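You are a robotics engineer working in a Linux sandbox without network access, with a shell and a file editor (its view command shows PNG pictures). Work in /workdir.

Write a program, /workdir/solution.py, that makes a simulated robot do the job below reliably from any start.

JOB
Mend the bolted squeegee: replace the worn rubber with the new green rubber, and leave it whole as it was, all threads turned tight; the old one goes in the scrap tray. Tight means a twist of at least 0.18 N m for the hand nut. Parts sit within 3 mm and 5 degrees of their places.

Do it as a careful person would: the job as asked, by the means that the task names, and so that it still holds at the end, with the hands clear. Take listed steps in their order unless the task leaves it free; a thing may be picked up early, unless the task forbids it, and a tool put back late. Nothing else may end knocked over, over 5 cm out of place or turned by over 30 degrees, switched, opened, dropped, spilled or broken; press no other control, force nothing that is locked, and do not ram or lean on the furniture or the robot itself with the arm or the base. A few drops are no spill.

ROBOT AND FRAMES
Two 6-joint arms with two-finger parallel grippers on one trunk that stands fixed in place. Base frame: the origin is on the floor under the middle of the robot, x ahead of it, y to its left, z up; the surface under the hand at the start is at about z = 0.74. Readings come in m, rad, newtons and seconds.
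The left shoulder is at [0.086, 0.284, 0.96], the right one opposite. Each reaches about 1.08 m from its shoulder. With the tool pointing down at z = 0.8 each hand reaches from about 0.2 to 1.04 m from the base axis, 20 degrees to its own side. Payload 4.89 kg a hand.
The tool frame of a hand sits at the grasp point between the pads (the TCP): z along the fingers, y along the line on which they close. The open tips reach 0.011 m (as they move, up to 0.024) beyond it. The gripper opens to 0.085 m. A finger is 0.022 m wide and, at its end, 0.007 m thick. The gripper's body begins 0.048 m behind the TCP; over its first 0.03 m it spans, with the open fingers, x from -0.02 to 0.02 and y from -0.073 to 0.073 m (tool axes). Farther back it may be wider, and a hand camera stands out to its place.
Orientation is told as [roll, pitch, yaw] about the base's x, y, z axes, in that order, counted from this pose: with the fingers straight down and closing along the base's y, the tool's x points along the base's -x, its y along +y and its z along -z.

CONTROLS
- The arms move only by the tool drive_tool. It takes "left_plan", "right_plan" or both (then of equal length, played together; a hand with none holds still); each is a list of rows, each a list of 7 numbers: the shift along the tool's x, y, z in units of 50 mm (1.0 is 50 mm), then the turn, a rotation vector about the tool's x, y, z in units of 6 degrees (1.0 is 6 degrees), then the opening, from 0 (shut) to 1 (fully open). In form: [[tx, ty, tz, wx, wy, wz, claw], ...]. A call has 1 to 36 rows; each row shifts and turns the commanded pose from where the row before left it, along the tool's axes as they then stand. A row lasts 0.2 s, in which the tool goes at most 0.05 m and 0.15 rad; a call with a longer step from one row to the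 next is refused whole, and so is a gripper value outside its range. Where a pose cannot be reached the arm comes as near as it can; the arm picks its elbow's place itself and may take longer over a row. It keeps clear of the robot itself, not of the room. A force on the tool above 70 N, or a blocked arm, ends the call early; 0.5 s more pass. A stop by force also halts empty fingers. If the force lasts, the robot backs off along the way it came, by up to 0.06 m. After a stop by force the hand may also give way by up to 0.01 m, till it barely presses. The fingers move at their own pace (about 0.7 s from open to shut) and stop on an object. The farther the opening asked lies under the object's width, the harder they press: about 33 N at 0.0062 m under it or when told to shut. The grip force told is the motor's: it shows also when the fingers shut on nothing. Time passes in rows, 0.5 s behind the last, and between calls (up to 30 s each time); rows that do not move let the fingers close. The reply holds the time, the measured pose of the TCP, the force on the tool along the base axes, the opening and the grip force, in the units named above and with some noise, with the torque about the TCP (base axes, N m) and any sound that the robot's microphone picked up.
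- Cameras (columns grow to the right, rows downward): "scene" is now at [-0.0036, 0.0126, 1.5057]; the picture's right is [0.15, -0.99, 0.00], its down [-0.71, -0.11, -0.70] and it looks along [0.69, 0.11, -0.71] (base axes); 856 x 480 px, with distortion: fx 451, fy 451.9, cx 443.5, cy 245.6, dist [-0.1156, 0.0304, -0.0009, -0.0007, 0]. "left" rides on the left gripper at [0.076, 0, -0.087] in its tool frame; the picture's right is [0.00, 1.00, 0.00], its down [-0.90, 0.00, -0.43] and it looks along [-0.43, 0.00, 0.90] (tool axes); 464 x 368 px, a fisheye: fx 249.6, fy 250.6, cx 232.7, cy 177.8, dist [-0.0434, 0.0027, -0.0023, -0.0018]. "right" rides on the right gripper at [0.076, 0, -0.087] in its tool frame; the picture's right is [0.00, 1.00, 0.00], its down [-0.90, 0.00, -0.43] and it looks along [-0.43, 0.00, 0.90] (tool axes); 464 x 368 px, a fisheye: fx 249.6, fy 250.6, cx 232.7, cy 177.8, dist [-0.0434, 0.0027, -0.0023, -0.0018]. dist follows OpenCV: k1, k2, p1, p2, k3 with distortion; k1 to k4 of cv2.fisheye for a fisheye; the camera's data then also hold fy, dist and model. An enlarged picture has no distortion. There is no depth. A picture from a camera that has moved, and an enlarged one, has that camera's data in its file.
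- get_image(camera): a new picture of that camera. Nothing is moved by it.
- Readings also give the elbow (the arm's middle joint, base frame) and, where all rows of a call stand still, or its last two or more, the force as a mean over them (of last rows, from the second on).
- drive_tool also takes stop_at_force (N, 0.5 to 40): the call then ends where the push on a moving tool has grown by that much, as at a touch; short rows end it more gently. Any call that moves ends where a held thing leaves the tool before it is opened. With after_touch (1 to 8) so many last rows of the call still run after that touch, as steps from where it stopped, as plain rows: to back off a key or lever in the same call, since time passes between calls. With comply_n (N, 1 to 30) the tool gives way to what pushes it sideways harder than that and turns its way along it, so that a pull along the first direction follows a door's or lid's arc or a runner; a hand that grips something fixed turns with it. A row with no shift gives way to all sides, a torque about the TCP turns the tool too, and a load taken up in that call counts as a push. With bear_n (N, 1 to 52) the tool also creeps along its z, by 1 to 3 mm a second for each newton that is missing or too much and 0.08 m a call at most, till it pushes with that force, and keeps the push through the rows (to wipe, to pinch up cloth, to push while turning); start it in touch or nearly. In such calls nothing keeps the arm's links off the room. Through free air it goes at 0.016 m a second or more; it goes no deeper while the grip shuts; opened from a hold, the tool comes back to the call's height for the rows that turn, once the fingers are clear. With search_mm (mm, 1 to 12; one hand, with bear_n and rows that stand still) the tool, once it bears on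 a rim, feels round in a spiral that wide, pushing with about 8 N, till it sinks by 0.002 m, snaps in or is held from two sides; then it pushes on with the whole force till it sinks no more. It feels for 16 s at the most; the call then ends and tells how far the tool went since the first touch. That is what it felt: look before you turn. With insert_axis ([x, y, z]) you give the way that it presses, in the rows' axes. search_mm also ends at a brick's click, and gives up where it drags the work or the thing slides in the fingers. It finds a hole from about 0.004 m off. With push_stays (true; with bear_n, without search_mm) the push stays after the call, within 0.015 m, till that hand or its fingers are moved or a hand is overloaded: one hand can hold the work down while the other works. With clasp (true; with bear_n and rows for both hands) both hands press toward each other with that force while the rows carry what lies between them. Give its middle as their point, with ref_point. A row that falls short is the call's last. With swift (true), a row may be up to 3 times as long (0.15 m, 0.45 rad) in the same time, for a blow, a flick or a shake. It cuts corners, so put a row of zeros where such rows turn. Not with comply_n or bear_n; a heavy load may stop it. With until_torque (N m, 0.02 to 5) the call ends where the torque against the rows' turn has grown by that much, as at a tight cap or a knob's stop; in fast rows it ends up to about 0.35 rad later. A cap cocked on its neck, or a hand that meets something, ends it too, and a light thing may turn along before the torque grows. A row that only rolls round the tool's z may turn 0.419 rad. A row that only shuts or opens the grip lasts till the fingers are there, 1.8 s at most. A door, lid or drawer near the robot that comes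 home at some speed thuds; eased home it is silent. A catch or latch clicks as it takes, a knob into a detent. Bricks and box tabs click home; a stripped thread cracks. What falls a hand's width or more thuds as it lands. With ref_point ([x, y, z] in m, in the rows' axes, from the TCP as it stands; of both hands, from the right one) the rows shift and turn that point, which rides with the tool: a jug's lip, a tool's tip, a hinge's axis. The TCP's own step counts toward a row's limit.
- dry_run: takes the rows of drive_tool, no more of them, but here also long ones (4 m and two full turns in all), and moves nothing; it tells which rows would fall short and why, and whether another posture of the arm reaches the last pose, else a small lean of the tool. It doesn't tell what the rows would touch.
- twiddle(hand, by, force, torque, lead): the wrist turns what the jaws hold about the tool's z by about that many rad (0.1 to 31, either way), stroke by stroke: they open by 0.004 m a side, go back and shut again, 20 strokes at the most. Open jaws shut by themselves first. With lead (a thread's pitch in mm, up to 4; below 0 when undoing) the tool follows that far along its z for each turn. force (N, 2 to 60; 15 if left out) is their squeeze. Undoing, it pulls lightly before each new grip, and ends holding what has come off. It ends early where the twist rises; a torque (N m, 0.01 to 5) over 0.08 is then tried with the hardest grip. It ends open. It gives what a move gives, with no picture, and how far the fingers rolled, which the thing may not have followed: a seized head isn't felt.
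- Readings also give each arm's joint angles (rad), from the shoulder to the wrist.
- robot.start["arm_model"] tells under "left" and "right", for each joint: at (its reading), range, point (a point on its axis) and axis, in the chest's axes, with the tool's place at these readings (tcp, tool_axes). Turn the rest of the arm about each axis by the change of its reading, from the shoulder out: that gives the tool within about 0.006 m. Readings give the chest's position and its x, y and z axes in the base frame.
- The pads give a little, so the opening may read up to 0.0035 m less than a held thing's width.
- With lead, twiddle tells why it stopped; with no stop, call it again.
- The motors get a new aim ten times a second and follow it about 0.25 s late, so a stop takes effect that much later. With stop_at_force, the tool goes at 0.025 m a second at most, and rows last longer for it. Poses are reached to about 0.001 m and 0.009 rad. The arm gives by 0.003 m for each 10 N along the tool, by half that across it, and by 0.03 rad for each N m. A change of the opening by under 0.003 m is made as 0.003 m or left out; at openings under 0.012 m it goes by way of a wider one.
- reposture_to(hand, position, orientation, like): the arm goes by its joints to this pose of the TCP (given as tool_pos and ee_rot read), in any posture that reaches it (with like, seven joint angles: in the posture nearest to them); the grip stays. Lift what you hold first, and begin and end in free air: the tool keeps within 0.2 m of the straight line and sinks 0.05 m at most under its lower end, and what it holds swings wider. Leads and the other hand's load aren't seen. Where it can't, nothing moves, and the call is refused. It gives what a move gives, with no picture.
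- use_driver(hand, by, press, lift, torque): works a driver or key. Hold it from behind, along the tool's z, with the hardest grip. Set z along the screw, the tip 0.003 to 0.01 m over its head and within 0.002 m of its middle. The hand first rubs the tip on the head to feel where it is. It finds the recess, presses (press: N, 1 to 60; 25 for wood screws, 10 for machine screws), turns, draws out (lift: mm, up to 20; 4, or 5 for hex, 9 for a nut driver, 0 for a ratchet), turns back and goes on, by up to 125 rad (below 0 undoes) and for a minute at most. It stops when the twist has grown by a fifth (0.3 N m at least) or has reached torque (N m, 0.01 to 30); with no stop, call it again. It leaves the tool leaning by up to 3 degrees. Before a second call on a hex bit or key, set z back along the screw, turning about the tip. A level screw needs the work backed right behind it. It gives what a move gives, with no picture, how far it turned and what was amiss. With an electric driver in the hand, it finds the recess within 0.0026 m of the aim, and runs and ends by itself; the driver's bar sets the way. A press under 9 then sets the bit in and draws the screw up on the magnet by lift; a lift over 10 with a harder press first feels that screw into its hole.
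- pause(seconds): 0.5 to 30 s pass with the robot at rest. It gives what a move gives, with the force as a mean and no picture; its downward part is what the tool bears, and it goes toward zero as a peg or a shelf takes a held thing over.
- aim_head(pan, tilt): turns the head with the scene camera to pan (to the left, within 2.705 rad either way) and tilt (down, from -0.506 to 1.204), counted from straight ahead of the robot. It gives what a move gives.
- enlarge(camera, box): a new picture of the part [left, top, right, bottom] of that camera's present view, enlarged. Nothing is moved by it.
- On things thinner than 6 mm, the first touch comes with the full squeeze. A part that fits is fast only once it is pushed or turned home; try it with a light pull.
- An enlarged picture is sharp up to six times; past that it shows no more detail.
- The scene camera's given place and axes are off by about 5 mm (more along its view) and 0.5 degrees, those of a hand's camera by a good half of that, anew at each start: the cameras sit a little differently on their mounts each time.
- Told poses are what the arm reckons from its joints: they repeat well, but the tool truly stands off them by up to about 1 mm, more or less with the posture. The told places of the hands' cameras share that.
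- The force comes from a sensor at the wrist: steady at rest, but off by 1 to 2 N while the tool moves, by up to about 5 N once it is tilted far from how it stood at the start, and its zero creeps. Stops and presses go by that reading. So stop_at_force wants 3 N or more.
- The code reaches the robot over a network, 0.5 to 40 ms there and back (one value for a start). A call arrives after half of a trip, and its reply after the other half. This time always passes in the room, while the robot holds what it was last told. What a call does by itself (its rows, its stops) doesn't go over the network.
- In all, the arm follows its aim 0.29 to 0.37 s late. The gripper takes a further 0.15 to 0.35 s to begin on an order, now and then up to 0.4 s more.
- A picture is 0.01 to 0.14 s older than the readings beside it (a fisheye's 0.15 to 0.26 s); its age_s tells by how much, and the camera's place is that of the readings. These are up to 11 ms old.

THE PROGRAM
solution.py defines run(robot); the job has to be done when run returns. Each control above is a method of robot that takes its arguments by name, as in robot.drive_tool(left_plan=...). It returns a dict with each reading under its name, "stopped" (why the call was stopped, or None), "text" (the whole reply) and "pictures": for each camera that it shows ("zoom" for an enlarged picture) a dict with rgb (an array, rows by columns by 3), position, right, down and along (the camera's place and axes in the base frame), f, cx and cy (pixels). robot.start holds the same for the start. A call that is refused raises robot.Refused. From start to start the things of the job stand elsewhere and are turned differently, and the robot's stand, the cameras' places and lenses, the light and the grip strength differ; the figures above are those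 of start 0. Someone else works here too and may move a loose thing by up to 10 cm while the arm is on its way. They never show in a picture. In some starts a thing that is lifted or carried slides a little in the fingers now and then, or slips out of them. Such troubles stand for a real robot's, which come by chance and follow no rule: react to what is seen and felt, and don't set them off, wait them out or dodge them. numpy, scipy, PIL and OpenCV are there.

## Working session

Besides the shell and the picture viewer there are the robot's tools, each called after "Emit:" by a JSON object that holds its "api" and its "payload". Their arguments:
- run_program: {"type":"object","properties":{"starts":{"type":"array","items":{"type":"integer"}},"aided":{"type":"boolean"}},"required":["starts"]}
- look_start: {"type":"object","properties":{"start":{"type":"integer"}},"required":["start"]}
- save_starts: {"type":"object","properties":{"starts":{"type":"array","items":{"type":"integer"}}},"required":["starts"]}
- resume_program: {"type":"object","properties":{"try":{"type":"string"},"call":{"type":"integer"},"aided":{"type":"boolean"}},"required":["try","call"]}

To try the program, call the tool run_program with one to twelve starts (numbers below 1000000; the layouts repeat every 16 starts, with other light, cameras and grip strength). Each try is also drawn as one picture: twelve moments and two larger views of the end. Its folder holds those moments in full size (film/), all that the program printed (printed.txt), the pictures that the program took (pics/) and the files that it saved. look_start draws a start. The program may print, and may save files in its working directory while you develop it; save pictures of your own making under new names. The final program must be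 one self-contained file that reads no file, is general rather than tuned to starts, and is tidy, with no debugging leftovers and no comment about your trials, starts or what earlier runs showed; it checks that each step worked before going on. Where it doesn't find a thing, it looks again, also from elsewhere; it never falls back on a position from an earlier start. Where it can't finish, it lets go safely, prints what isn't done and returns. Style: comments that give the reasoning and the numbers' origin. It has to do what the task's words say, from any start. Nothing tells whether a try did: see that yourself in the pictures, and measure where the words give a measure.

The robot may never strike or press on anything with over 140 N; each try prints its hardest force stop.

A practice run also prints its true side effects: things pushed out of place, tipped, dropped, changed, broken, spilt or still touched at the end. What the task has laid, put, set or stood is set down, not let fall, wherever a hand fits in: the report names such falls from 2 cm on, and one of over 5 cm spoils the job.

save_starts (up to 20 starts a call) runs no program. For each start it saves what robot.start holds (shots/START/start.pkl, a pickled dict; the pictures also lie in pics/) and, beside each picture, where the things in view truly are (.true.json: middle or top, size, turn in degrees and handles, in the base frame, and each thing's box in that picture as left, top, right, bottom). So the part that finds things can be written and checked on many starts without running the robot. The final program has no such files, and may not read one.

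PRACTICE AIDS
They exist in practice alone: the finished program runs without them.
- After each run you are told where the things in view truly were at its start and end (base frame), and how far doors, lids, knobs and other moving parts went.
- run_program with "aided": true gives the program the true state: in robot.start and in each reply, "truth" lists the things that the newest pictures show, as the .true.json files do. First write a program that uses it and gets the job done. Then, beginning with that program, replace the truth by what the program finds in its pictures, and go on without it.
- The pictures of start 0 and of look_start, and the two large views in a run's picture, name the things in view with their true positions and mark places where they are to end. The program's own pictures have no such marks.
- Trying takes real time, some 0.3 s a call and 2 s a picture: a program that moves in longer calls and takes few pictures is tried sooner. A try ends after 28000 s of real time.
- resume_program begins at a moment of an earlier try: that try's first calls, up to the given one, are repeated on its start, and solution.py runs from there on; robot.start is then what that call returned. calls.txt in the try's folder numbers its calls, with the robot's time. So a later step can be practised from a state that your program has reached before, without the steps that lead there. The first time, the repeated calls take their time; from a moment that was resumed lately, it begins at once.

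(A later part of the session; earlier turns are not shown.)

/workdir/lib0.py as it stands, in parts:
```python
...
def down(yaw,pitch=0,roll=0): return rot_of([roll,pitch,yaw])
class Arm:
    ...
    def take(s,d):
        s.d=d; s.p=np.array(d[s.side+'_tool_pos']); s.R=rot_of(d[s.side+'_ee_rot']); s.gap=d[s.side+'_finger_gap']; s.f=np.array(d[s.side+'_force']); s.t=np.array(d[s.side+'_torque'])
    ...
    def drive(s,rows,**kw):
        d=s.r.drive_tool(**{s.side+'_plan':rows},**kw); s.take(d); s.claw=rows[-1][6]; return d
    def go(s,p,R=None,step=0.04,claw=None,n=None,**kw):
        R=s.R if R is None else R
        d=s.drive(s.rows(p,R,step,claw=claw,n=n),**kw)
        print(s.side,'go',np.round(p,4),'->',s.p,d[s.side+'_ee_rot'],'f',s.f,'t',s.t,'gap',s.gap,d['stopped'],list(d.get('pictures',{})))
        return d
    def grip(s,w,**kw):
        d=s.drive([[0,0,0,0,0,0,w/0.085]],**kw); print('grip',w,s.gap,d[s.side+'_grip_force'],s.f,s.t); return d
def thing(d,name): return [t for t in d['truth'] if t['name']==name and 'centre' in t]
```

View /workdir/runs/002_start0/pics/001_zoom.png

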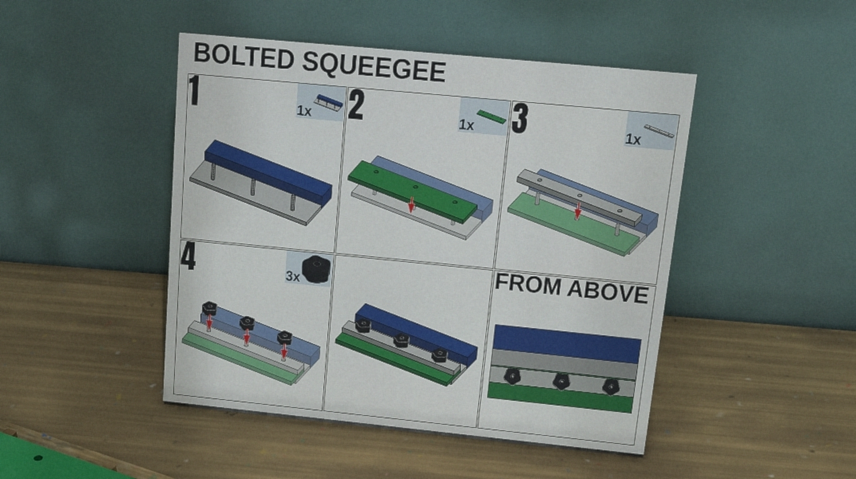

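View /workdir/runs/002_start0/pics/002_zoom.png

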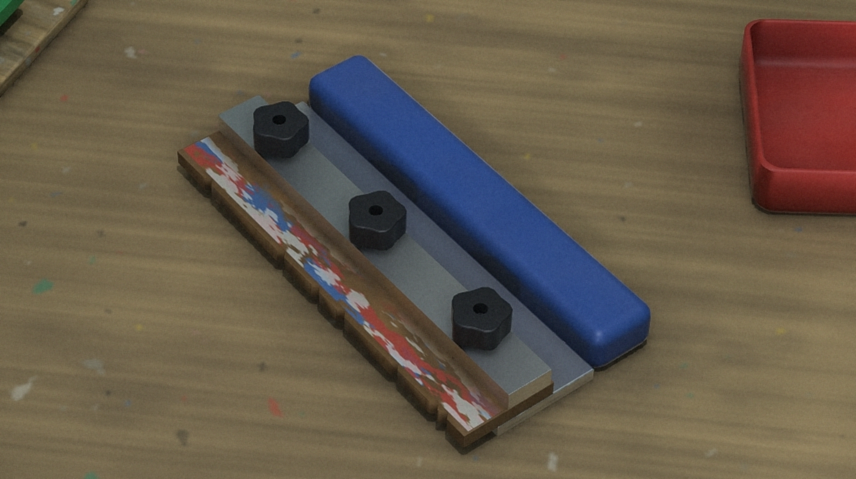

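```bash
cd /workdir; cat > mont.py <<'EOF'
import sys,cv2,numpy as np,os
out=sys.argv[1]; cols=int(sys.argv[2]); W=int(sys.argv[3]); fs=sys.argv[4:]
ims=[]
for f in fs:
    im=cv2.imread(f); h=int(im.shape[0]*W/im.shape[1]); im=cv2.resize(im,(W,h),interpolation=cv2.INTER_AREA if W<im.shape[1] else cv2.INTER_CUBIC)
    lab=os.path.basename(f)[:-4]
    if 'runs/' in f: lab=f.split('runs/')[1].split('/')[0]+' '+lab
    cv2.putText(im,lab,(4,14),0,0.45,(0,255,255),1); ims.append(im)
H=max(i.shape[0] for i in ims)
ims=[np.pad(i,((0,H-i.shape[0]),(0,0),(0,0))) for i in ims]
while len(ims)%cols: ims.append(np.zeros_like(ims[0]))
cv2.imwrite(out,np.vstack([np.hstack(ims[i:i+cols]) for i in range(0,len(ims),cols)]))
EOF
P=runs/002_start0/pics; python3 mont.py tmp/a.png 3 600 $P/010_left.png $P/013_left.png $P/016_left.png $P/020_left.png $P/026_left.png $P/029_left.png $P/032_left.png $P/036_left.png $P/005_left.png;  python3 mont.py tmp/b.png 3 600 $P/011_zoom.png $P/014_zoom.png $P/017_zoom.png $P/021_zoom.png $P/030_zoom.png $P/037_zoom.png; file $P/011_zoom.png $P/001_zoom.png $P/002_zoom.png; cat $P/011_zoom.json
```

```text
{"position": [0.6568, 0.1704, 0.9673], "right": [0.7079, 0.7064, 0.0007], "down": [0.639, -0.6408, 0.4256], "along": [0.301, -0.3008, -0.9049], "f": 505.2, "cx": 233.7, "cy": 226.1, "age_s": 0.238}bash: file: command not found
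```

View /workdir/tmp/a.png

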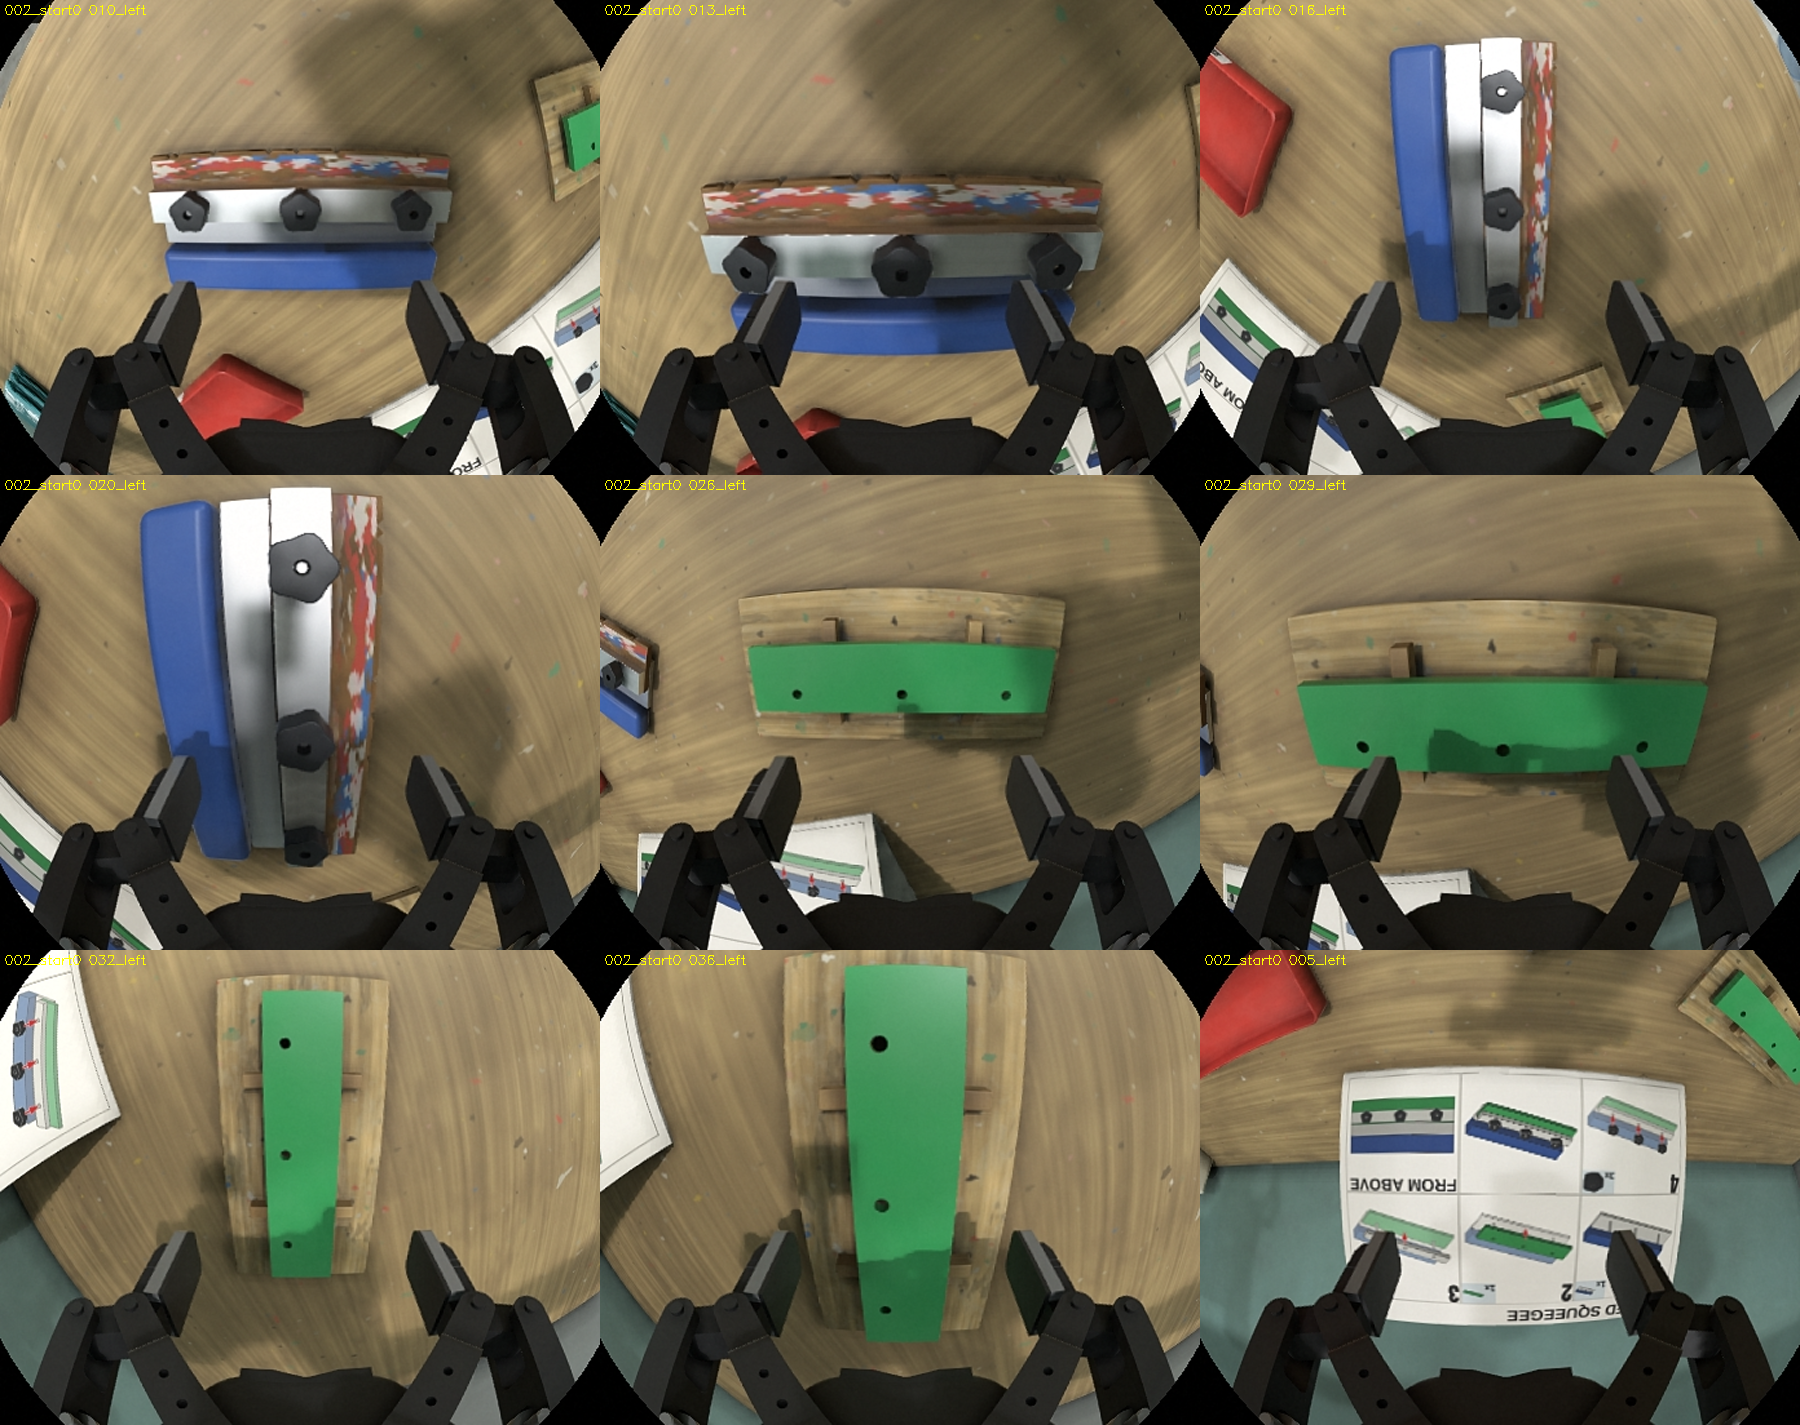

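View /workdir/tmp/b.png

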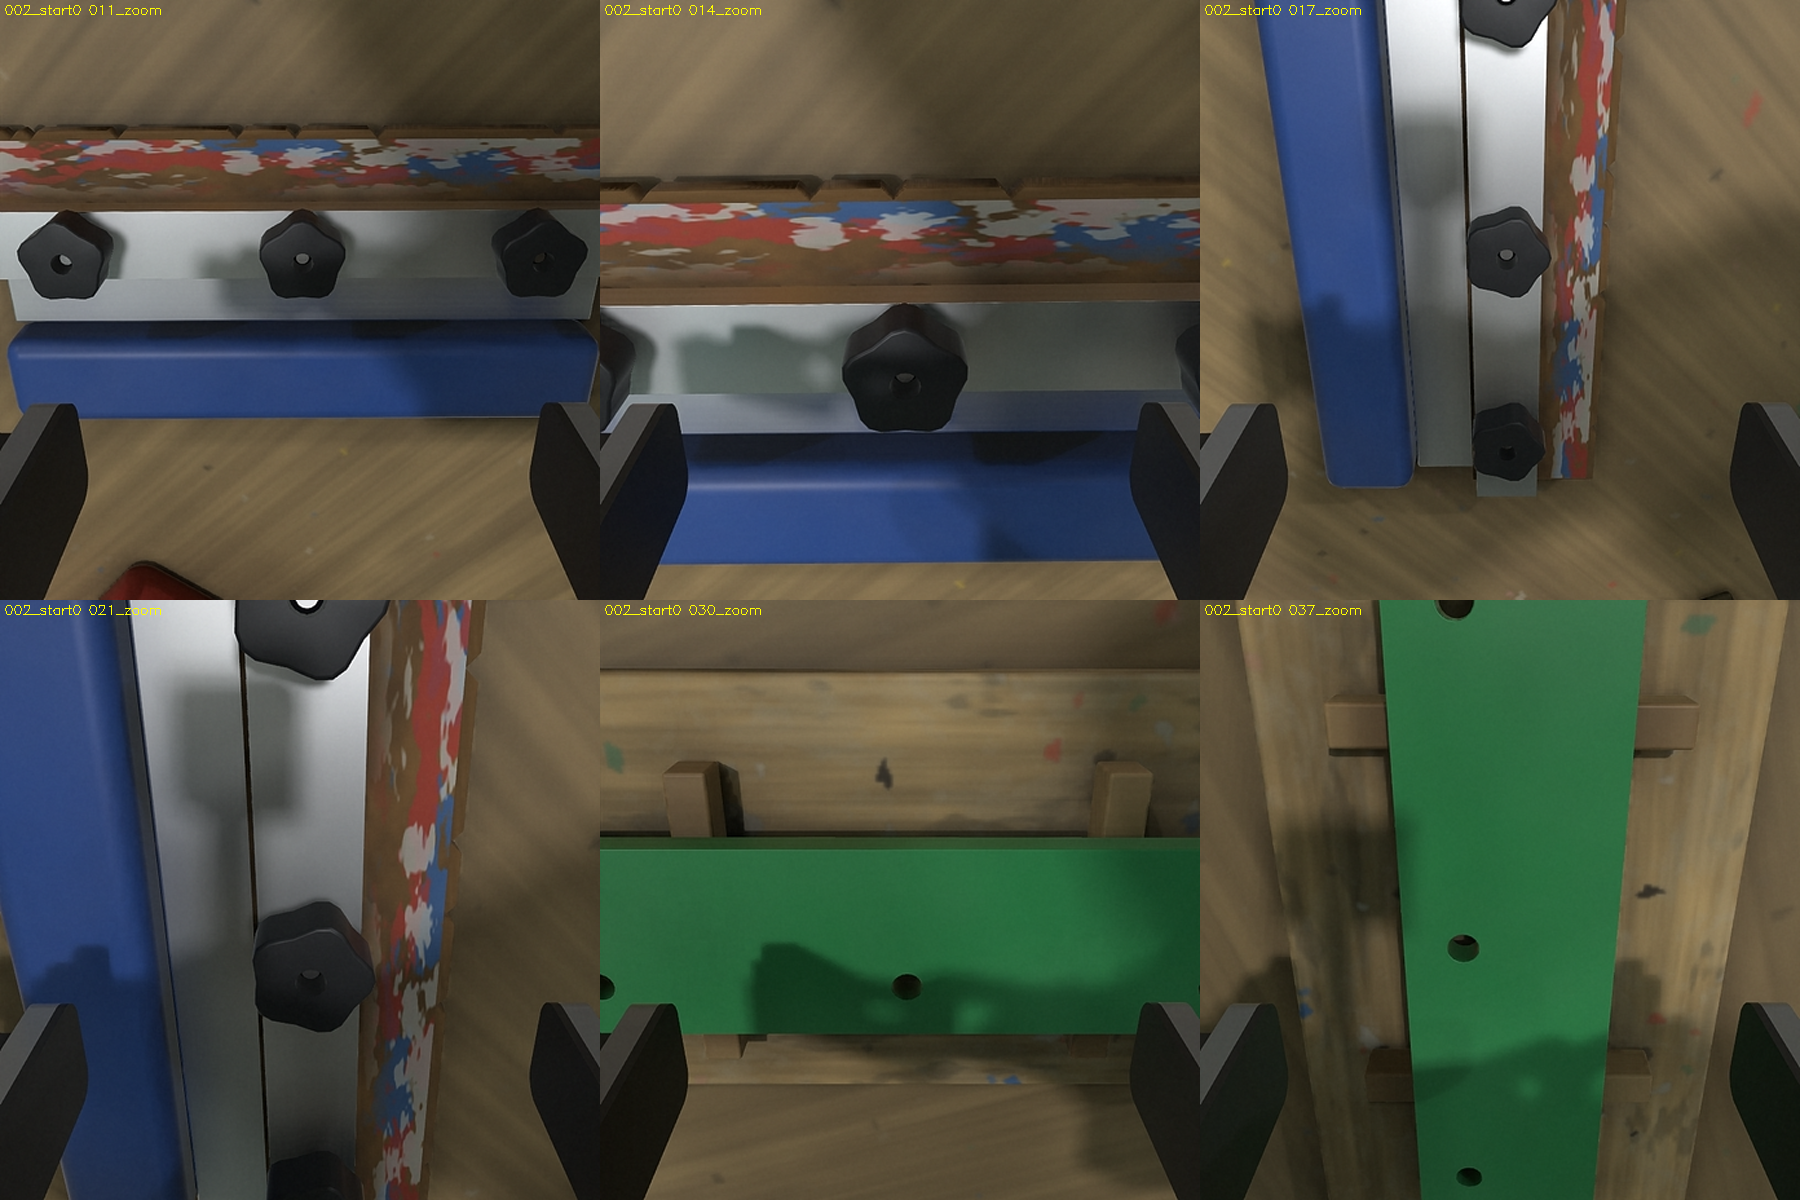

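```bash
cd /workdir; cat > vis.py <<'EOF'
import numpy as np, cv2, json, math
def load(path):
    c=json.load(open(path[:-4]+'.json')); c['rgb']=cv2.imread(path)[:,:,::-1].copy()
    for k in ('position','right','down','along'): c[k]=np.array(c[k])
    return c
def project(c,P):
    P=np.asarray(P,float); q=(P-c['position'])@np.array([c['right'],c['down'],c['along']]).T
    x=q[...,0]/q[...,2]; y=q[...,1]/q[...,2]
    m=c.get('model'); 
    if m=='fisheye':
        k=c['dist']; r=np.hypot(x,y)+1e-12; t=np.arctan(r); s=t*(1+k[0]*t**2+k[1]*t**4+k[2]*t**6+k[3]*t**8)/r; x=x*s;y=y*s
    elif m=='radial':
        k1,k2,p1,p2,k3=c['dist']; r2=x*x+y*y; s=1+k1*r2+k2*r2**2+k3*r2**3
        x,y=x*s+2*p1*x*y+p2*(r2+2*x*x), y*s+p1*(r2+2*y*y)+2*p2*x*y
    return np.stack([c['cx']+c['f']*x,c['cy']+c.get('fy',c['f'])*y],-1)
def ray(c,uv):
    uv=np.asarray(uv,float).reshape(-1,1,2); K=np.array([[c['f'],0,c['cx']],[0,c.get('fy',c['f']),c['cy']],[0,0,1]])
    m=c.get('model')
    if m=='fisheye': n=cv2.fisheye.undistortPoints(uv,K,np.array(c['dist']))
    elif m=='radial': n=cv2.undistortPoints(uv,K,np.array(c['dist']))
    else: n=cv2.undistortPoints(uv,K,None)
    n=n.reshape(-1,2); d=n[:,:1]*c['right']+n[:,1:]*c['down']+c['along']; return d/np.linalg.norm(d,axis=1,keepdims=True)
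def onz(c,uv,z):
    d=ray(c,uv); return c['position']+d*((z-c['position'][2])/d[:,2:])
def ortho(c,o,yaw,z,U,V,res):
    u=np.arange(U[0],U[1],res); v=np.arange(V[0],V[1],res); uu,vv=np.meshgrid(u,v)
    eu=np.array([math.cos(yaw),math.sin(yaw),0]); ev=np.array([-math.sin(yaw),math.cos(yaw),0])
    P=np.array([o[0],o[1],z])+uu[...,None]*eu+vv[...,None]*ev
    m=project(c,P).astype(np.float32); return cv2.remap(c['rgb'],m[...,0],m[...,1],cv2.INTER_CUBIC)
EOF
python3 -c "
from vis import *
import pickle
P='runs/002_start0/pics/'
for f in ('011_zoom','001_zoom'): print(load(P+f+'.png')['rgb'].shape)
c=load(P+'002_zoom.png')
o=np.array([.71,.116,0]);yaw=math.radians(-135);eu=np.array([math.cos(yaw),math.sin(yaw),0]); ev=np.array([-math.sin(yaw),math.cos(yaw),0])
# end face at u=+0.11
def onu(uv,u=0.11):
    d=ray(c,uv)[0]; t=(u-(c['position']-o)@eu)/(d@eu); p=c['position']+t*d; return np.round([(p-o)@ev,p[2]],4)
for n,uv in dict(bar_fl=(509,394),bar_br=(552,371),plate_tb=(593,372),plate_bb=(593,380),rub_ft=(466,433),blue_t=(648,310),blue_b=(648,338),blue_ft=(598,335),blue_fb=(598,366)).items(): print(n,onu(uv))
c=load(P+'037_zoom.png'); s=464/600
print(np.linalg.norm(np.diff(onz(c,[[248*s,348*s],[279*s,348*s]],.769),axis=0)))
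c=load(P+'021_zoom.png')
print(np.linalg.norm(np.diff(onz(c,[[298*s,381*s],[325*s,381*s]],.781),axis=0)))
"

```

```text
(464, 464, 3)
(479, 856, 3)
bar_fl [-0.0299  0.7966]
bar_br [-0.007   0.7956]
plate_tb [0.0166 0.7793]
plate_bb [0.017  0.7738]
rub_ft [-0.052   0.7872]
blue_t [0.0453 0.7998]
blue_b [0.0473 0.7808]
blue_ft [0.0175 0.8021]
blue_fb [0.0192 0.7814]
0.007266427238963843
0.005661491249571983
```

```bash
cd /workdir; cat > body.py <<'EOF'
def run(robot):
    L=Arm(robot,'left')
    bar=thing(robot.start,'clamp bar')[0]
    c=np.array(bar['centre']); yaw=math.radians(bar['yaw']+90)
    L.go([c[0],c[1],0.85],down(yaw),claw=0.036/0.085)
    L.go([c[0],c[1],0.80])
    robot.get_image(camera='left')
    d=L.go([c[0],c[1],0.76],stop_at_force=4); print(d['text'])
    robot.enlarge(camera='left',box=[132,130,332,330])
    L.go(L.p+[0,0,0.001])
    L.go([c[0],c[1],0.790])
    robot.get_image(camera='left')
    L.go([c[0],c[1],0.786])
    d=robot.twiddle(hand='left',by=-3,lead=-1.0); print(d['text']); L.take(d)
    d=robot.get_image(camera='left'); print([ (t['name'],t.get('centre'),t['yaw']) for t in d['truth']])
    robot.enlarge(camera='scene',box=[385,175,515,290])
EOF
cat lib0.py body.py > solution.py
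```

```text
(no output)
```

Emit:
{"api": "run_program", "payload": {"starts": [0], "aided": true}}

```text
start 0: the program ran to its end; ended at 28 s after 12 calls; force stops 0; side effects: none; picture: runs/003_start0/film.png
truly, at the start (base frame, m): squeegee handle middle [0.73, 0.096, 0.758], turned -135.0 degrees; green rubber middle [0.863, 0.429, 0.765], turned -108.0 degrees; clamp bar middle [0.71, 0.116, 0.76], turned -135.0 degrees; hand nut middle [0.762, 0.169, 0.773], turned -135.0 degrees; hand nut middle [0.71, 0.116, 0.773], turned -135.0 degrees; hand nut middle [0.657, 0.063, 0.773], turned -135.0 degrees; worn rubber middle [0.702, 0.124, 0.751], turned -135.0 degrees; scrap tray top [0.841, -0.184, 0.744], turned -84.0 degrees; scrap tray middle [0.841, -0.184, 0.755], turned -84.0 degrees; folded teal t-shirt middle [0.655, -0.579, 0.792], turned -90.0 degrees; folded teal t-shirt middle [0.662, -0.573, 0.771], turned -89.0 degrees; folded teal t-shirt middle [0.654, -0.581, 0.75], turned -91.0 degrees; spares board middle [0.863, 0.429, 0.75], turned -108.0 degrees
truly, at the end (base frame, m): squeegee handle middle [0.73, 0.096, 0.758], turned -134.0 degrees; green rubber middle [0.863, 0.429, 0.765], turned -108.0 degrees; clamp bar middle [0.709, 0.116, 0.76], turned -134.0 degrees; hand nut middle [0.761, 0.169, 0.773], turned -134.0 degrees; hand nut middle [0.709, 0.116, 0.773], turned 37.0 degrees; hand nut middle [0.657, 0.062, 0.773], turned -134.0 degrees; worn rubber middle [0.701, 0.123, 0.751], turned -134.0 degrees; scrap tray top [0.841, -0.184, 0.744], turned -84.0 degrees; scrap tray middle [0.841, -0.184, 0.755], turned -84.0 degrees; folded teal t-shirt middle [0.655, -0.579, 0.792], turned -90.0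 degrees; folded teal t-shirt middle [0.662, -0.573, 0.771], turned -89.0 degrees; spares board middle [0.863, 0.429, 0.75], turned -108.0 degrees; folded teal t-shirt middle [0.654, -0.581, 0.75], turned -91.0 degrees; squeegee leaflet middle [1.084, 0.142, 0.873], turned -92.0 degrees
: [0.0, 0.0, 0.0]
right_force: [0.9, 0.1, -0.4]
right_torque: [-0.01, 0.12, 0.0]
right_finger_gap: 0.0851
right_grip_force: 0.0
right_joint angles: [-0.049, 0.471, 0.0, 1.393, 1.862, 1.571, -0.049]
right_elbow: [0.2531, -0.423, 1.3388]
left joints allow a turn about the tool's z of: [2.443, -3.491]
chest position: [0.0001, -0.0, 0.9602]
chest axes: [[1.0, 0.0, 0.0], [0.0, 1.0, 0.0], [0.0, 0.0, 1.0]]
head pan, tilt: [0.152, 0.796]
stopped in row 2 (left hand): the force on the tool changed by as much as was asked; the commanded pose now lies on the row's line, as far along as the tool got
left go [0.7099 0.1164 0.789 ] -> [0.7099 0.1161 0.7891] [0.004, 0.0, -0.789] f [-0.4  0.3 -0.5] t [-0.03 -0.06  0.  ] gap 0.0368 None []
left go [0.71  0.116 0.79 ] -> [0.71   0.1163 0.79  ] [0.004, 0.0, -0.789] f [-0.5  0.2 -0.4] t [-0.01 -0.07  0.  ] gap 0.0368 None []
left go [0.71  0.116 0.786] -> [0.7101 0.1156 0.7879] [0.002, 0.0, -0.789] f [-2.   2.4  4. ] t [-0.05 -0.04 -0.04] gap 0.0368 None []
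clock: 27.5
left_tool_pos: [0.7087, 0.1163, 0.7895]
left_ee_rot: [0.0, 0.002, 2.211]
left_force: [0.3, -0.3, -0.6]
left_mean force: [0.28, -0.26, -0.52]
left_torque: [0.06, 0.04, 0.01]
left_finger_gap: 0.0392
left_grip_force: 0.0
left_joint angles: [0.25, 0.756, 0.0, 1.466, 2.224, 1.571, 2.461]
left_elbow: [0.341, 0.3409, 1.2688]
right_tool_pos: [0.734, -0.3193, 0.9837]
right_ee_rot: [0.0, 0.0, 0.0]
right_force: [0.7, 0.4, -0.6]
right_mean force: [0.92, 0.28, -0.41]
right_torque: [-0.05, 0.09, 0.0]
right_finger_gap: 0.0851
right_grip_force: 0.1
right_joint angles: [-0.049, 0.471, 0.0, 1.393, 1.862, 1.571, -0.049]
right_elbow: [0.2531, -0.423, 1.3388]
chest position: [0.0001, -0.0, 0.9602]
chest axes: [[1.0, 0.0, 0.0], [0.0, 1.0, 0.0], [0.0, 0.0, 1.0]]
head pan, tilt: [0.152, 0.796]
fingers rolled: -3.002
strokes: 3
[('squeegee handle', [0.73, 0.096, 0.758], -134.0), ('green rubber', [0.863, 0.429, 0.765], -108.0), ('clamp bar', [0.709, 0.116, 0.76], -134.0), ('hand nut', [0.761, 0.169, 0.773], -134.0), ('hand nut', [0.709, 0.116, 0.773], 37.0), ('hand nut', [0.657, 0.062, 0.773], -134.0), ('worn rubber', [0.701, 0.123, 0.751], -134.0), ('scrap tray', None, -84.0), ('scrap tray', [0.841, -0.184, 0.755], -84.0), ('folded teal t-shirt', [0.655, -0.579, 0.792], -90.0), ('folded teal t-shirt', [0.662, -0.573, 0.771], -89.0), ('spares board', [0.863, 0.429, 0.75], -108.0), ('folded teal t-shirt', [0.654, -0.581, 0.75], -91.0), ('squeegee leaflet', [1.084, 0.142, 0.873], -92.0)]
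```

```bash
cd /workdir; R=runs/003_start0; head -c 1500 $R/printed.txt; cat $R/calls.txt; ls $R/pics $R/film; python3 mont.py tmp/a.png 2 700 $R/pics/00[1-9]*.png $R/pics/01*.png
```

```text
left go [0.71  0.116 0.85 ] -> [0.7103 0.1164 0.8497] [0.003, 0.0, -0.78] f [-0.1  0.2  0.1] t [-0.03  0.    0.01] gap 0.0368 None []
left go [0.71  0.116 0.8  ] -> [0.7096 0.1161 0.8005] [0.004, 0.0, -0.789] f [ 0.1 -0.1  0.2] t [0.01 0.02 0.  ] gap 0.0368 None []
left go [0.71  0.116 0.76 ] -> [0.7099 0.1164 0.788 ] [0.002, 0.0, -0.789] f [-0.2 -0.2  0.5] t [-0.02 -0.02  0.  ] gap 0.0368 stopped in row 2 (left hand): the force on the tool changed by as much as was asked; the commanded pose now lies on the row's line, as far along as the tool got []
clock: 5.4
left_tool_pos: [0.7099, 0.1164, 0.788]
left_ee_rot: [0.002, 0.0, -0.789]
left_force: [-0.2, -0.2, 0.5]
left_torque: [-0.02, -0.02, 0.0]
left_finger_gap: 0.0368
left_grip_force: 0.3
left_joint angles: [0.25, 0.761, 0.0, 1.463, 2.224, 1.573, -0.539]
left_elbow: [0.3421, 0.3411, 1.268]
right_tool_pos: [0.734, -0.3194, 0.9837]
right_ee_rot: [0.0, 0.0, 0.0]
right_force: [0.9, 0.1, -0.4]
right_torque: [-0.01, 0.12, 0.0]
right_finger_gap: 0.0851
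right_grip_force: 0.0
right_joint angles: [-0.049, 0.471, 0.0, 1.393, 1.862, 1.571, -0.049]
right_elbow: [0.2531, -0.423, 1.3388]
left joints allow a turn about the tool's z of: [2.443, -3.491]
chest position: [0.0001, -0.0, 0.9602]
chest axes: [[1.0, 0.0, 0.0], [0.0, 1.0, 0.0], [0.0, 0.0, 1.0]]
head pan, tilt: [0.152, 0.796]
stopped in row 2 (left hand): the force on the tool changed by as much as was asked; the commanded pose now lies on the row's line, as far along as the tool got
1 2.6 s drive_tool
2 3.9 s drive_tool
3 3.9 s get_image
4 5.4 s drive_tool
5 5.4 s enlarge
6 6.3 s drive_tool
7 7.1 s drive_tool
8 7.2 s get_image
9 8.1 s drive_tool
10 27.5 s twiddle
11 27.5 s get_image
12 27.6 s enlarge
runs/003_start0/film:
00_0s.png
01_0s.png
02_5s.png
03_5s.png
04_5s.png
05_5s.png
06_28s.png
07_28s.png
08_28s.png
09_28s.png
10_28s.png
11_28s.png

runs/003_start0/pics:
000_left.json
000_left.png
000_right.json
000_right.png
000_scene.json
000_scene.png
003_left.json
003_left.png
006_zoom.json
006_zoom.png
009_left.json
009_left.png
013_left.json
013_left.png
014_zoom.json
014_zoom.png
```

View /workdir/tmp/a.png

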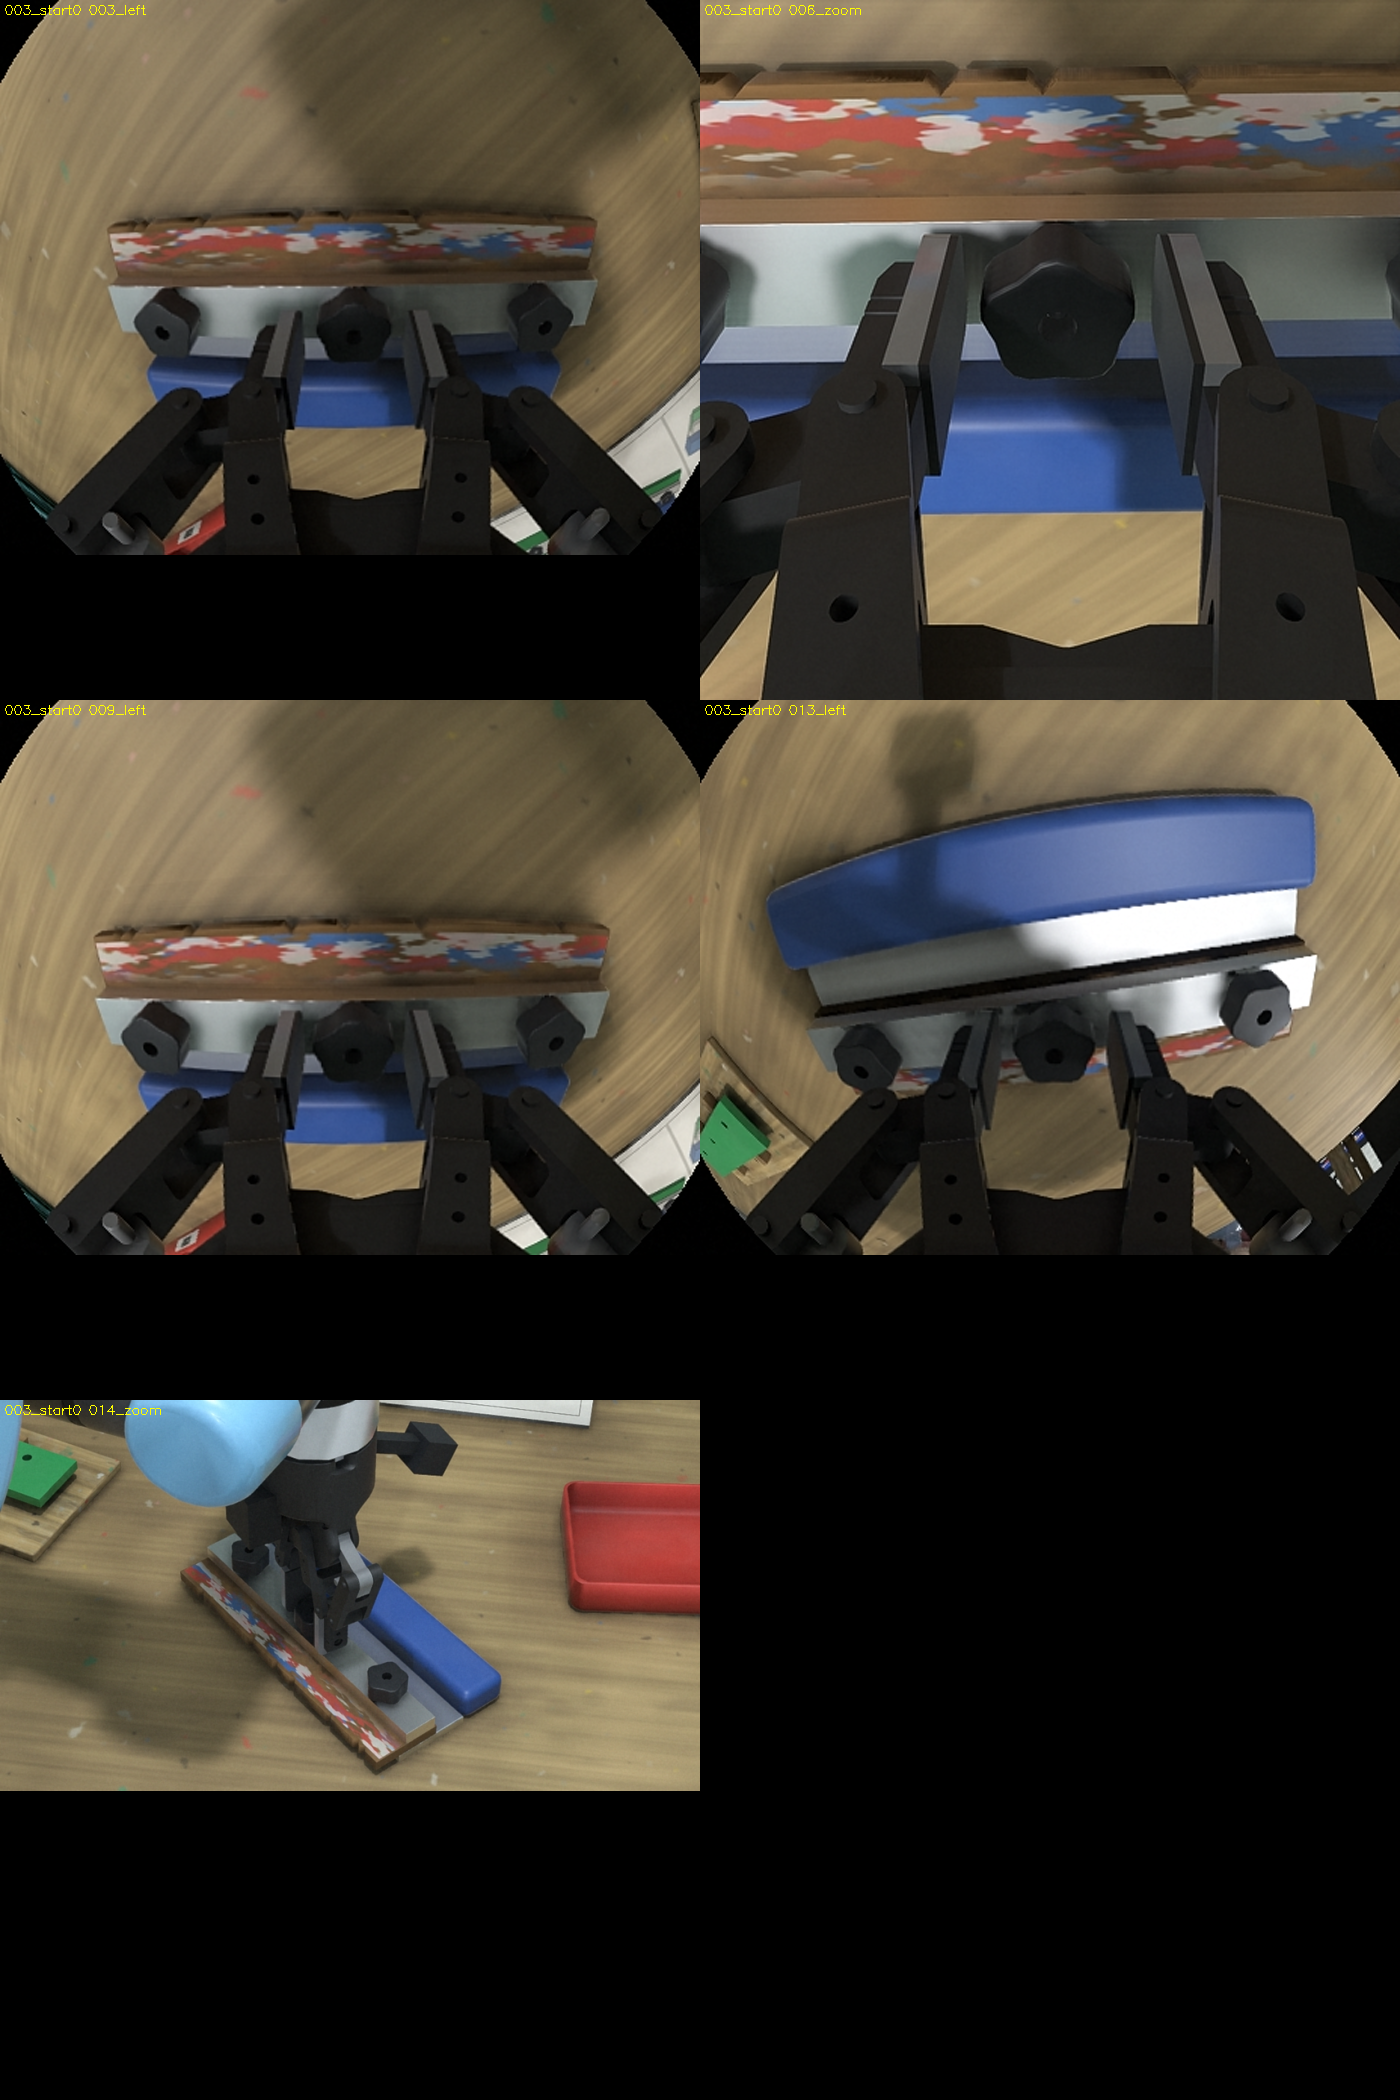

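View /workdir/runs/003_start0/film.png

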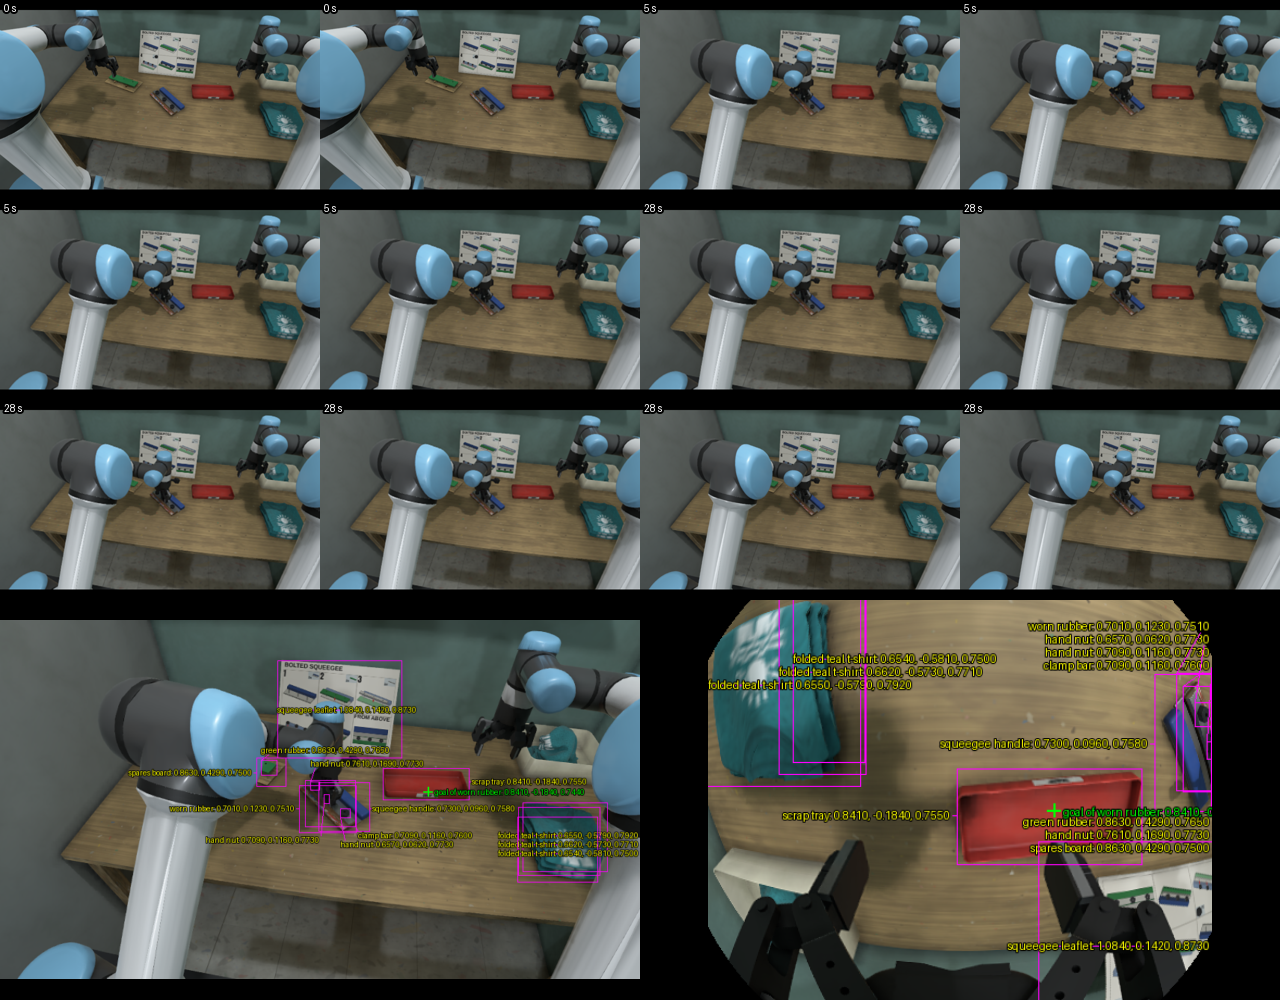

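```bash
cd /workdir; cat >> lib0.py <<'EOF'
def tr(robot,cam='left',names=('squeegee handle','hand nut','clamp bar','worn rubber','green rubber')):
    d=robot.get_image(camera=cam)
    print('  T',' | '.join(f"{t['name'].split()[0]} {t['centre']} {t['yaw']:.0f}/{t['tilt']}" for t in d['truth'] if t['name'] in names and 'centre' in t)); return d
def extra(d): 
    t=d['text']; return t[t.index('head pan'):].split('\n',1)[-1].replace('\n','; ')
def roll(A,ang,lead=0.0,rate=0.3,**kw):
    n=max(1,int(math.ceil(abs(ang)/rate)))
    d=A.drive([[0,0,lead*ang/n/(2*math.pi)/50,0,0,ang/n/math.radians(6),A.claw]]*n,**kw)
    print('roll',ang,A.p,d[A.side+'_ee_rot'],'f',A.f,'t',A.t,'gap',A.gap,d['stopped']); return d
EOF
cat > body.py <<'EOF'
def run(robot):
    L=Arm(robot,'left')
    bar=thing(robot.start,'clamp bar')[0]
    c=np.array(thing(robot.start,'hand nut')[2]['centre']); yaw=math.radians(bar['yaw']+90)
    L.go([c[0],c[1],0.85],down(yaw),claw=0.036/0.085)
    L.go([c[0],c[1],0.792])
    L.grip(0)
    N=('squeegee handle','hand nut')
    tr(robot,names=N)
    for i in range(8):
        roll(L,-0.04)
    tr(robot,names=N)
    roll(L,-0.3); tr(robot,names=N)
    L.grip(0.036); tr(robot,names=N)
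    for i in range(5):
        d=robot.twiddle(hand='left',by=-6.283,lead=-1.0); L.take(d); print(L.p,d['left_ee_rot'],L.gap,L.f,d['clock'],extra(d)); tr(robot,names=N)
        if L.gap<0.027: break
EOF
cat lib0.py body.py > solution.py
```

```text
(no output)
```

Emit:
{"api": "run_program", "payload": {"starts": [0], "aided": true}}

```text
start 0: the program ran to its end; ended at 208 s after 27 calls; force stops 0; side effects: none; picture: runs/004_start0/film.png
truly, at the start (base frame, m): squeegee handle middle [0.73, 0.096, 0.758], turned -135.0 degrees; green rubber middle [0.863, 0.429, 0.765], turned -108.0 degrees; clamp bar middle [0.71, 0.116, 0.76], turned -135.0 degrees; hand nut middle [0.762, 0.169, 0.773], turned -135.0 degrees; hand nut middle [0.71, 0.116, 0.773], turned -135.0 degrees; hand nut middle [0.657, 0.063, 0.773], turned -135.0 degrees; worn rubber middle [0.702, 0.124, 0.751], turned -135.0 degrees; scrap tray top [0.841, -0.184, 0.744], turned -84.0 degrees; scrap tray middle [0.841, -0.184, 0.755], turned -84.0 degrees; folded teal t-shirt middle [0.655, -0.579, 0.792], turned -90.0 degrees; folded teal t-shirt middle [0.662, -0.573, 0.771], turned -89.0 degrees; folded teal t-shirt middle [0.654, -0.581, 0.75], turned -91.0 degrees; spares board middle [0.863, 0.429, 0.75], turned -108.0 degrees
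truly, at the end (base frame, m): squeegee handle middle [0.73, 0.098, 0.758], turned -135.0 degrees; green rubber middle [0.863, 0.429, 0.765], turned -108.0 degrees; clamp bar middle [0.71, 0.118, 0.76], turned -135.0 degrees; hand nut middle [0.763, 0.171, 0.773], turned -135.0 degrees; hand nut middle [0.71, 0.118, 0.773], turned -135.0 degrees; hand nut middle [0.657, 0.065, 0.778], turned -102.0 degrees; worn rubber middle [0.702, 0.126, 0.751], turned -135.0 degrees; scrap tray top [0.841, -0.184, 0.744], turned -84.0 degrees; scrap tray middle [0.841, -0.184, 0.755], turned -84.0 degrees; folded teal t-shirt middle [0.655, -0.579, 0.792], turned -90.0 degrees; folded teal t-shirt middle [0.662, -0.573, 0.771], turned -89.0 degrees; folded teal t-shirt middle [0.654, -0.581, 0.75], turned -91.0 degrees; spares board middle [0.863, 0.429, 0.75], turned -108.0 degrees; squeegee leaflet middle [1.084, 0.142, 0.873], turned -92.0 degrees
 0.0264 None
roll -0.04 [0.6569 0.063  0.7921] [-0.002, -0.002, -0.627] f [0.8 0.7 0.3] t [-0.13  0.04 -0.06] gap 0.0264 None
roll -0.04 [0.6571 0.0633 0.7921] [-0.003, -0.002, -0.586] f [-0.1 -2.3  0. ] t [-0.09 -0.15 -0.07] gap 0.0264 None
roll -0.04 [0.657  0.0634 0.7921] [-0.004, -0.002, -0.547] f [ 0.4 -0.1  0.1] t [-0.21  0.18 -0.02] gap 0.0264 None
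roll -0.04 [0.657  0.0634 0.7921] [-0.003, -0.002, -0.51] f [-0.7  0.1  0.3] t [-0.3   0.18  0.  ] gap 0.0264 None
roll -0.04 [0.6569 0.0634 0.792 ] [-0.002, -0.002, -0.462] f [-0.2  1.1  0.8] t [-0.17  0.1   0.01] gap 0.0264 None
  T squeegee [0.73, 0.097, 0.758] -134/0 | hand [0.762, 0.17, 0.773] -134/0 | hand [0.71, 0.117, 0.773] -134/0 | hand [0.657, 0.063, 0.773] -117/0
roll -0.3 [0.6569 0.0633 0.7921] [-0.004, -0.002, -0.168] f [-0.3 -0.6 -0.1] t [-0.02  0.01 -0.02] gap 0.0264 None
  T squeegee [0.73, 0.097, 0.758] -134/0 | hand [0.762, 0.17, 0.773] -134/0 | hand [0.71, 0.117, 0.773] -134/0 | hand [0.657, 0.063, 0.773] -100/0
grip 0.036 0.0365 0.0 [-0.2  0.   0. ] [ 0.   -0.01  0.01]
  T squeegee [0.73, 0.097, 0.758] -134/0 | hand [0.762, 0.17, 0.773] -134/0 | hand [0.71, 0.117, 0.773] -134/0 | hand [0.657, 0.063, 0.773] -100/0
[0.6571 0.0637 0.7941] [0.002, -0.007, -0.171] 0.0392 [ 0.   0.2 -0.1] 52.8 fingers rolled: -6.283; strokes: 4
  T squeegee [0.73, 0.097, 0.758] -135/0 | hand [0.762, 0.17, 0.773] -135/0 | hand [0.71, 0.117, 0.773] -135/0 | hand [0.657, 0.064, 0.774] -100/0
[0.6575 0.0641 0.7951] [0.007, -0.009, -0.173] 0.0392 [ 0.   0.2 -0.3] 91.4 fingers rolled: -6.283; strokes: 4
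  T squeegee [0.73, 0.097, 0.758] -135/0 | hand [0.763, 0.171, 0.773] -135/0 | hand [0.71, 0.117, 0.773] -135/0 | hand [0.657, 0.064, 0.775] -100/0
[0.6569 0.0639 0.7966] [0.019, -0.009, -0.182] 0.0392 [ 0.3 -0.1 -0.2] 129.8 fingers rolled: -6.283; strokes: 4
  T squeegee [0.73, 0.097, 0.758] -135/0 | hand [0.763, 0.171, 0.773] -135/0 | hand [0.71, 0.117, 0.773] -135/0 | hand [0.657, 0.064, 0.776] -101/0
[0.6575 0.0642 0.7978] [0.031, -0.009, -0.176] 0.0397 [-0.4 -0.2 -0.2] 167.9 fingers rolled: -6.283; strokes: 4
  T squeegee [0.73, 0.098, 0.758] -135/0 | hand [0.763, 0.171, 0.773] -135/0 | hand [0.71, 0.118, 0.773] -135/0 | hand [0.657, 0.065, 0.777] -101/0
[0.6565 0.0643 0.7989] [0.03, -0.005, -0.181] 0.0397 [-0.3 -0.3 -0.4] 208.1 fingers rolled: -6.283; strokes: 4
  T squeegee [0.73, 0.098, 0.758] -135/0 | hand [0.763, 0.171, 0.773] -135/0 | hand [0.71, 0.118, 0.773] -135/0 | hand [0.657, 0.065, 0.778] -102/0
```

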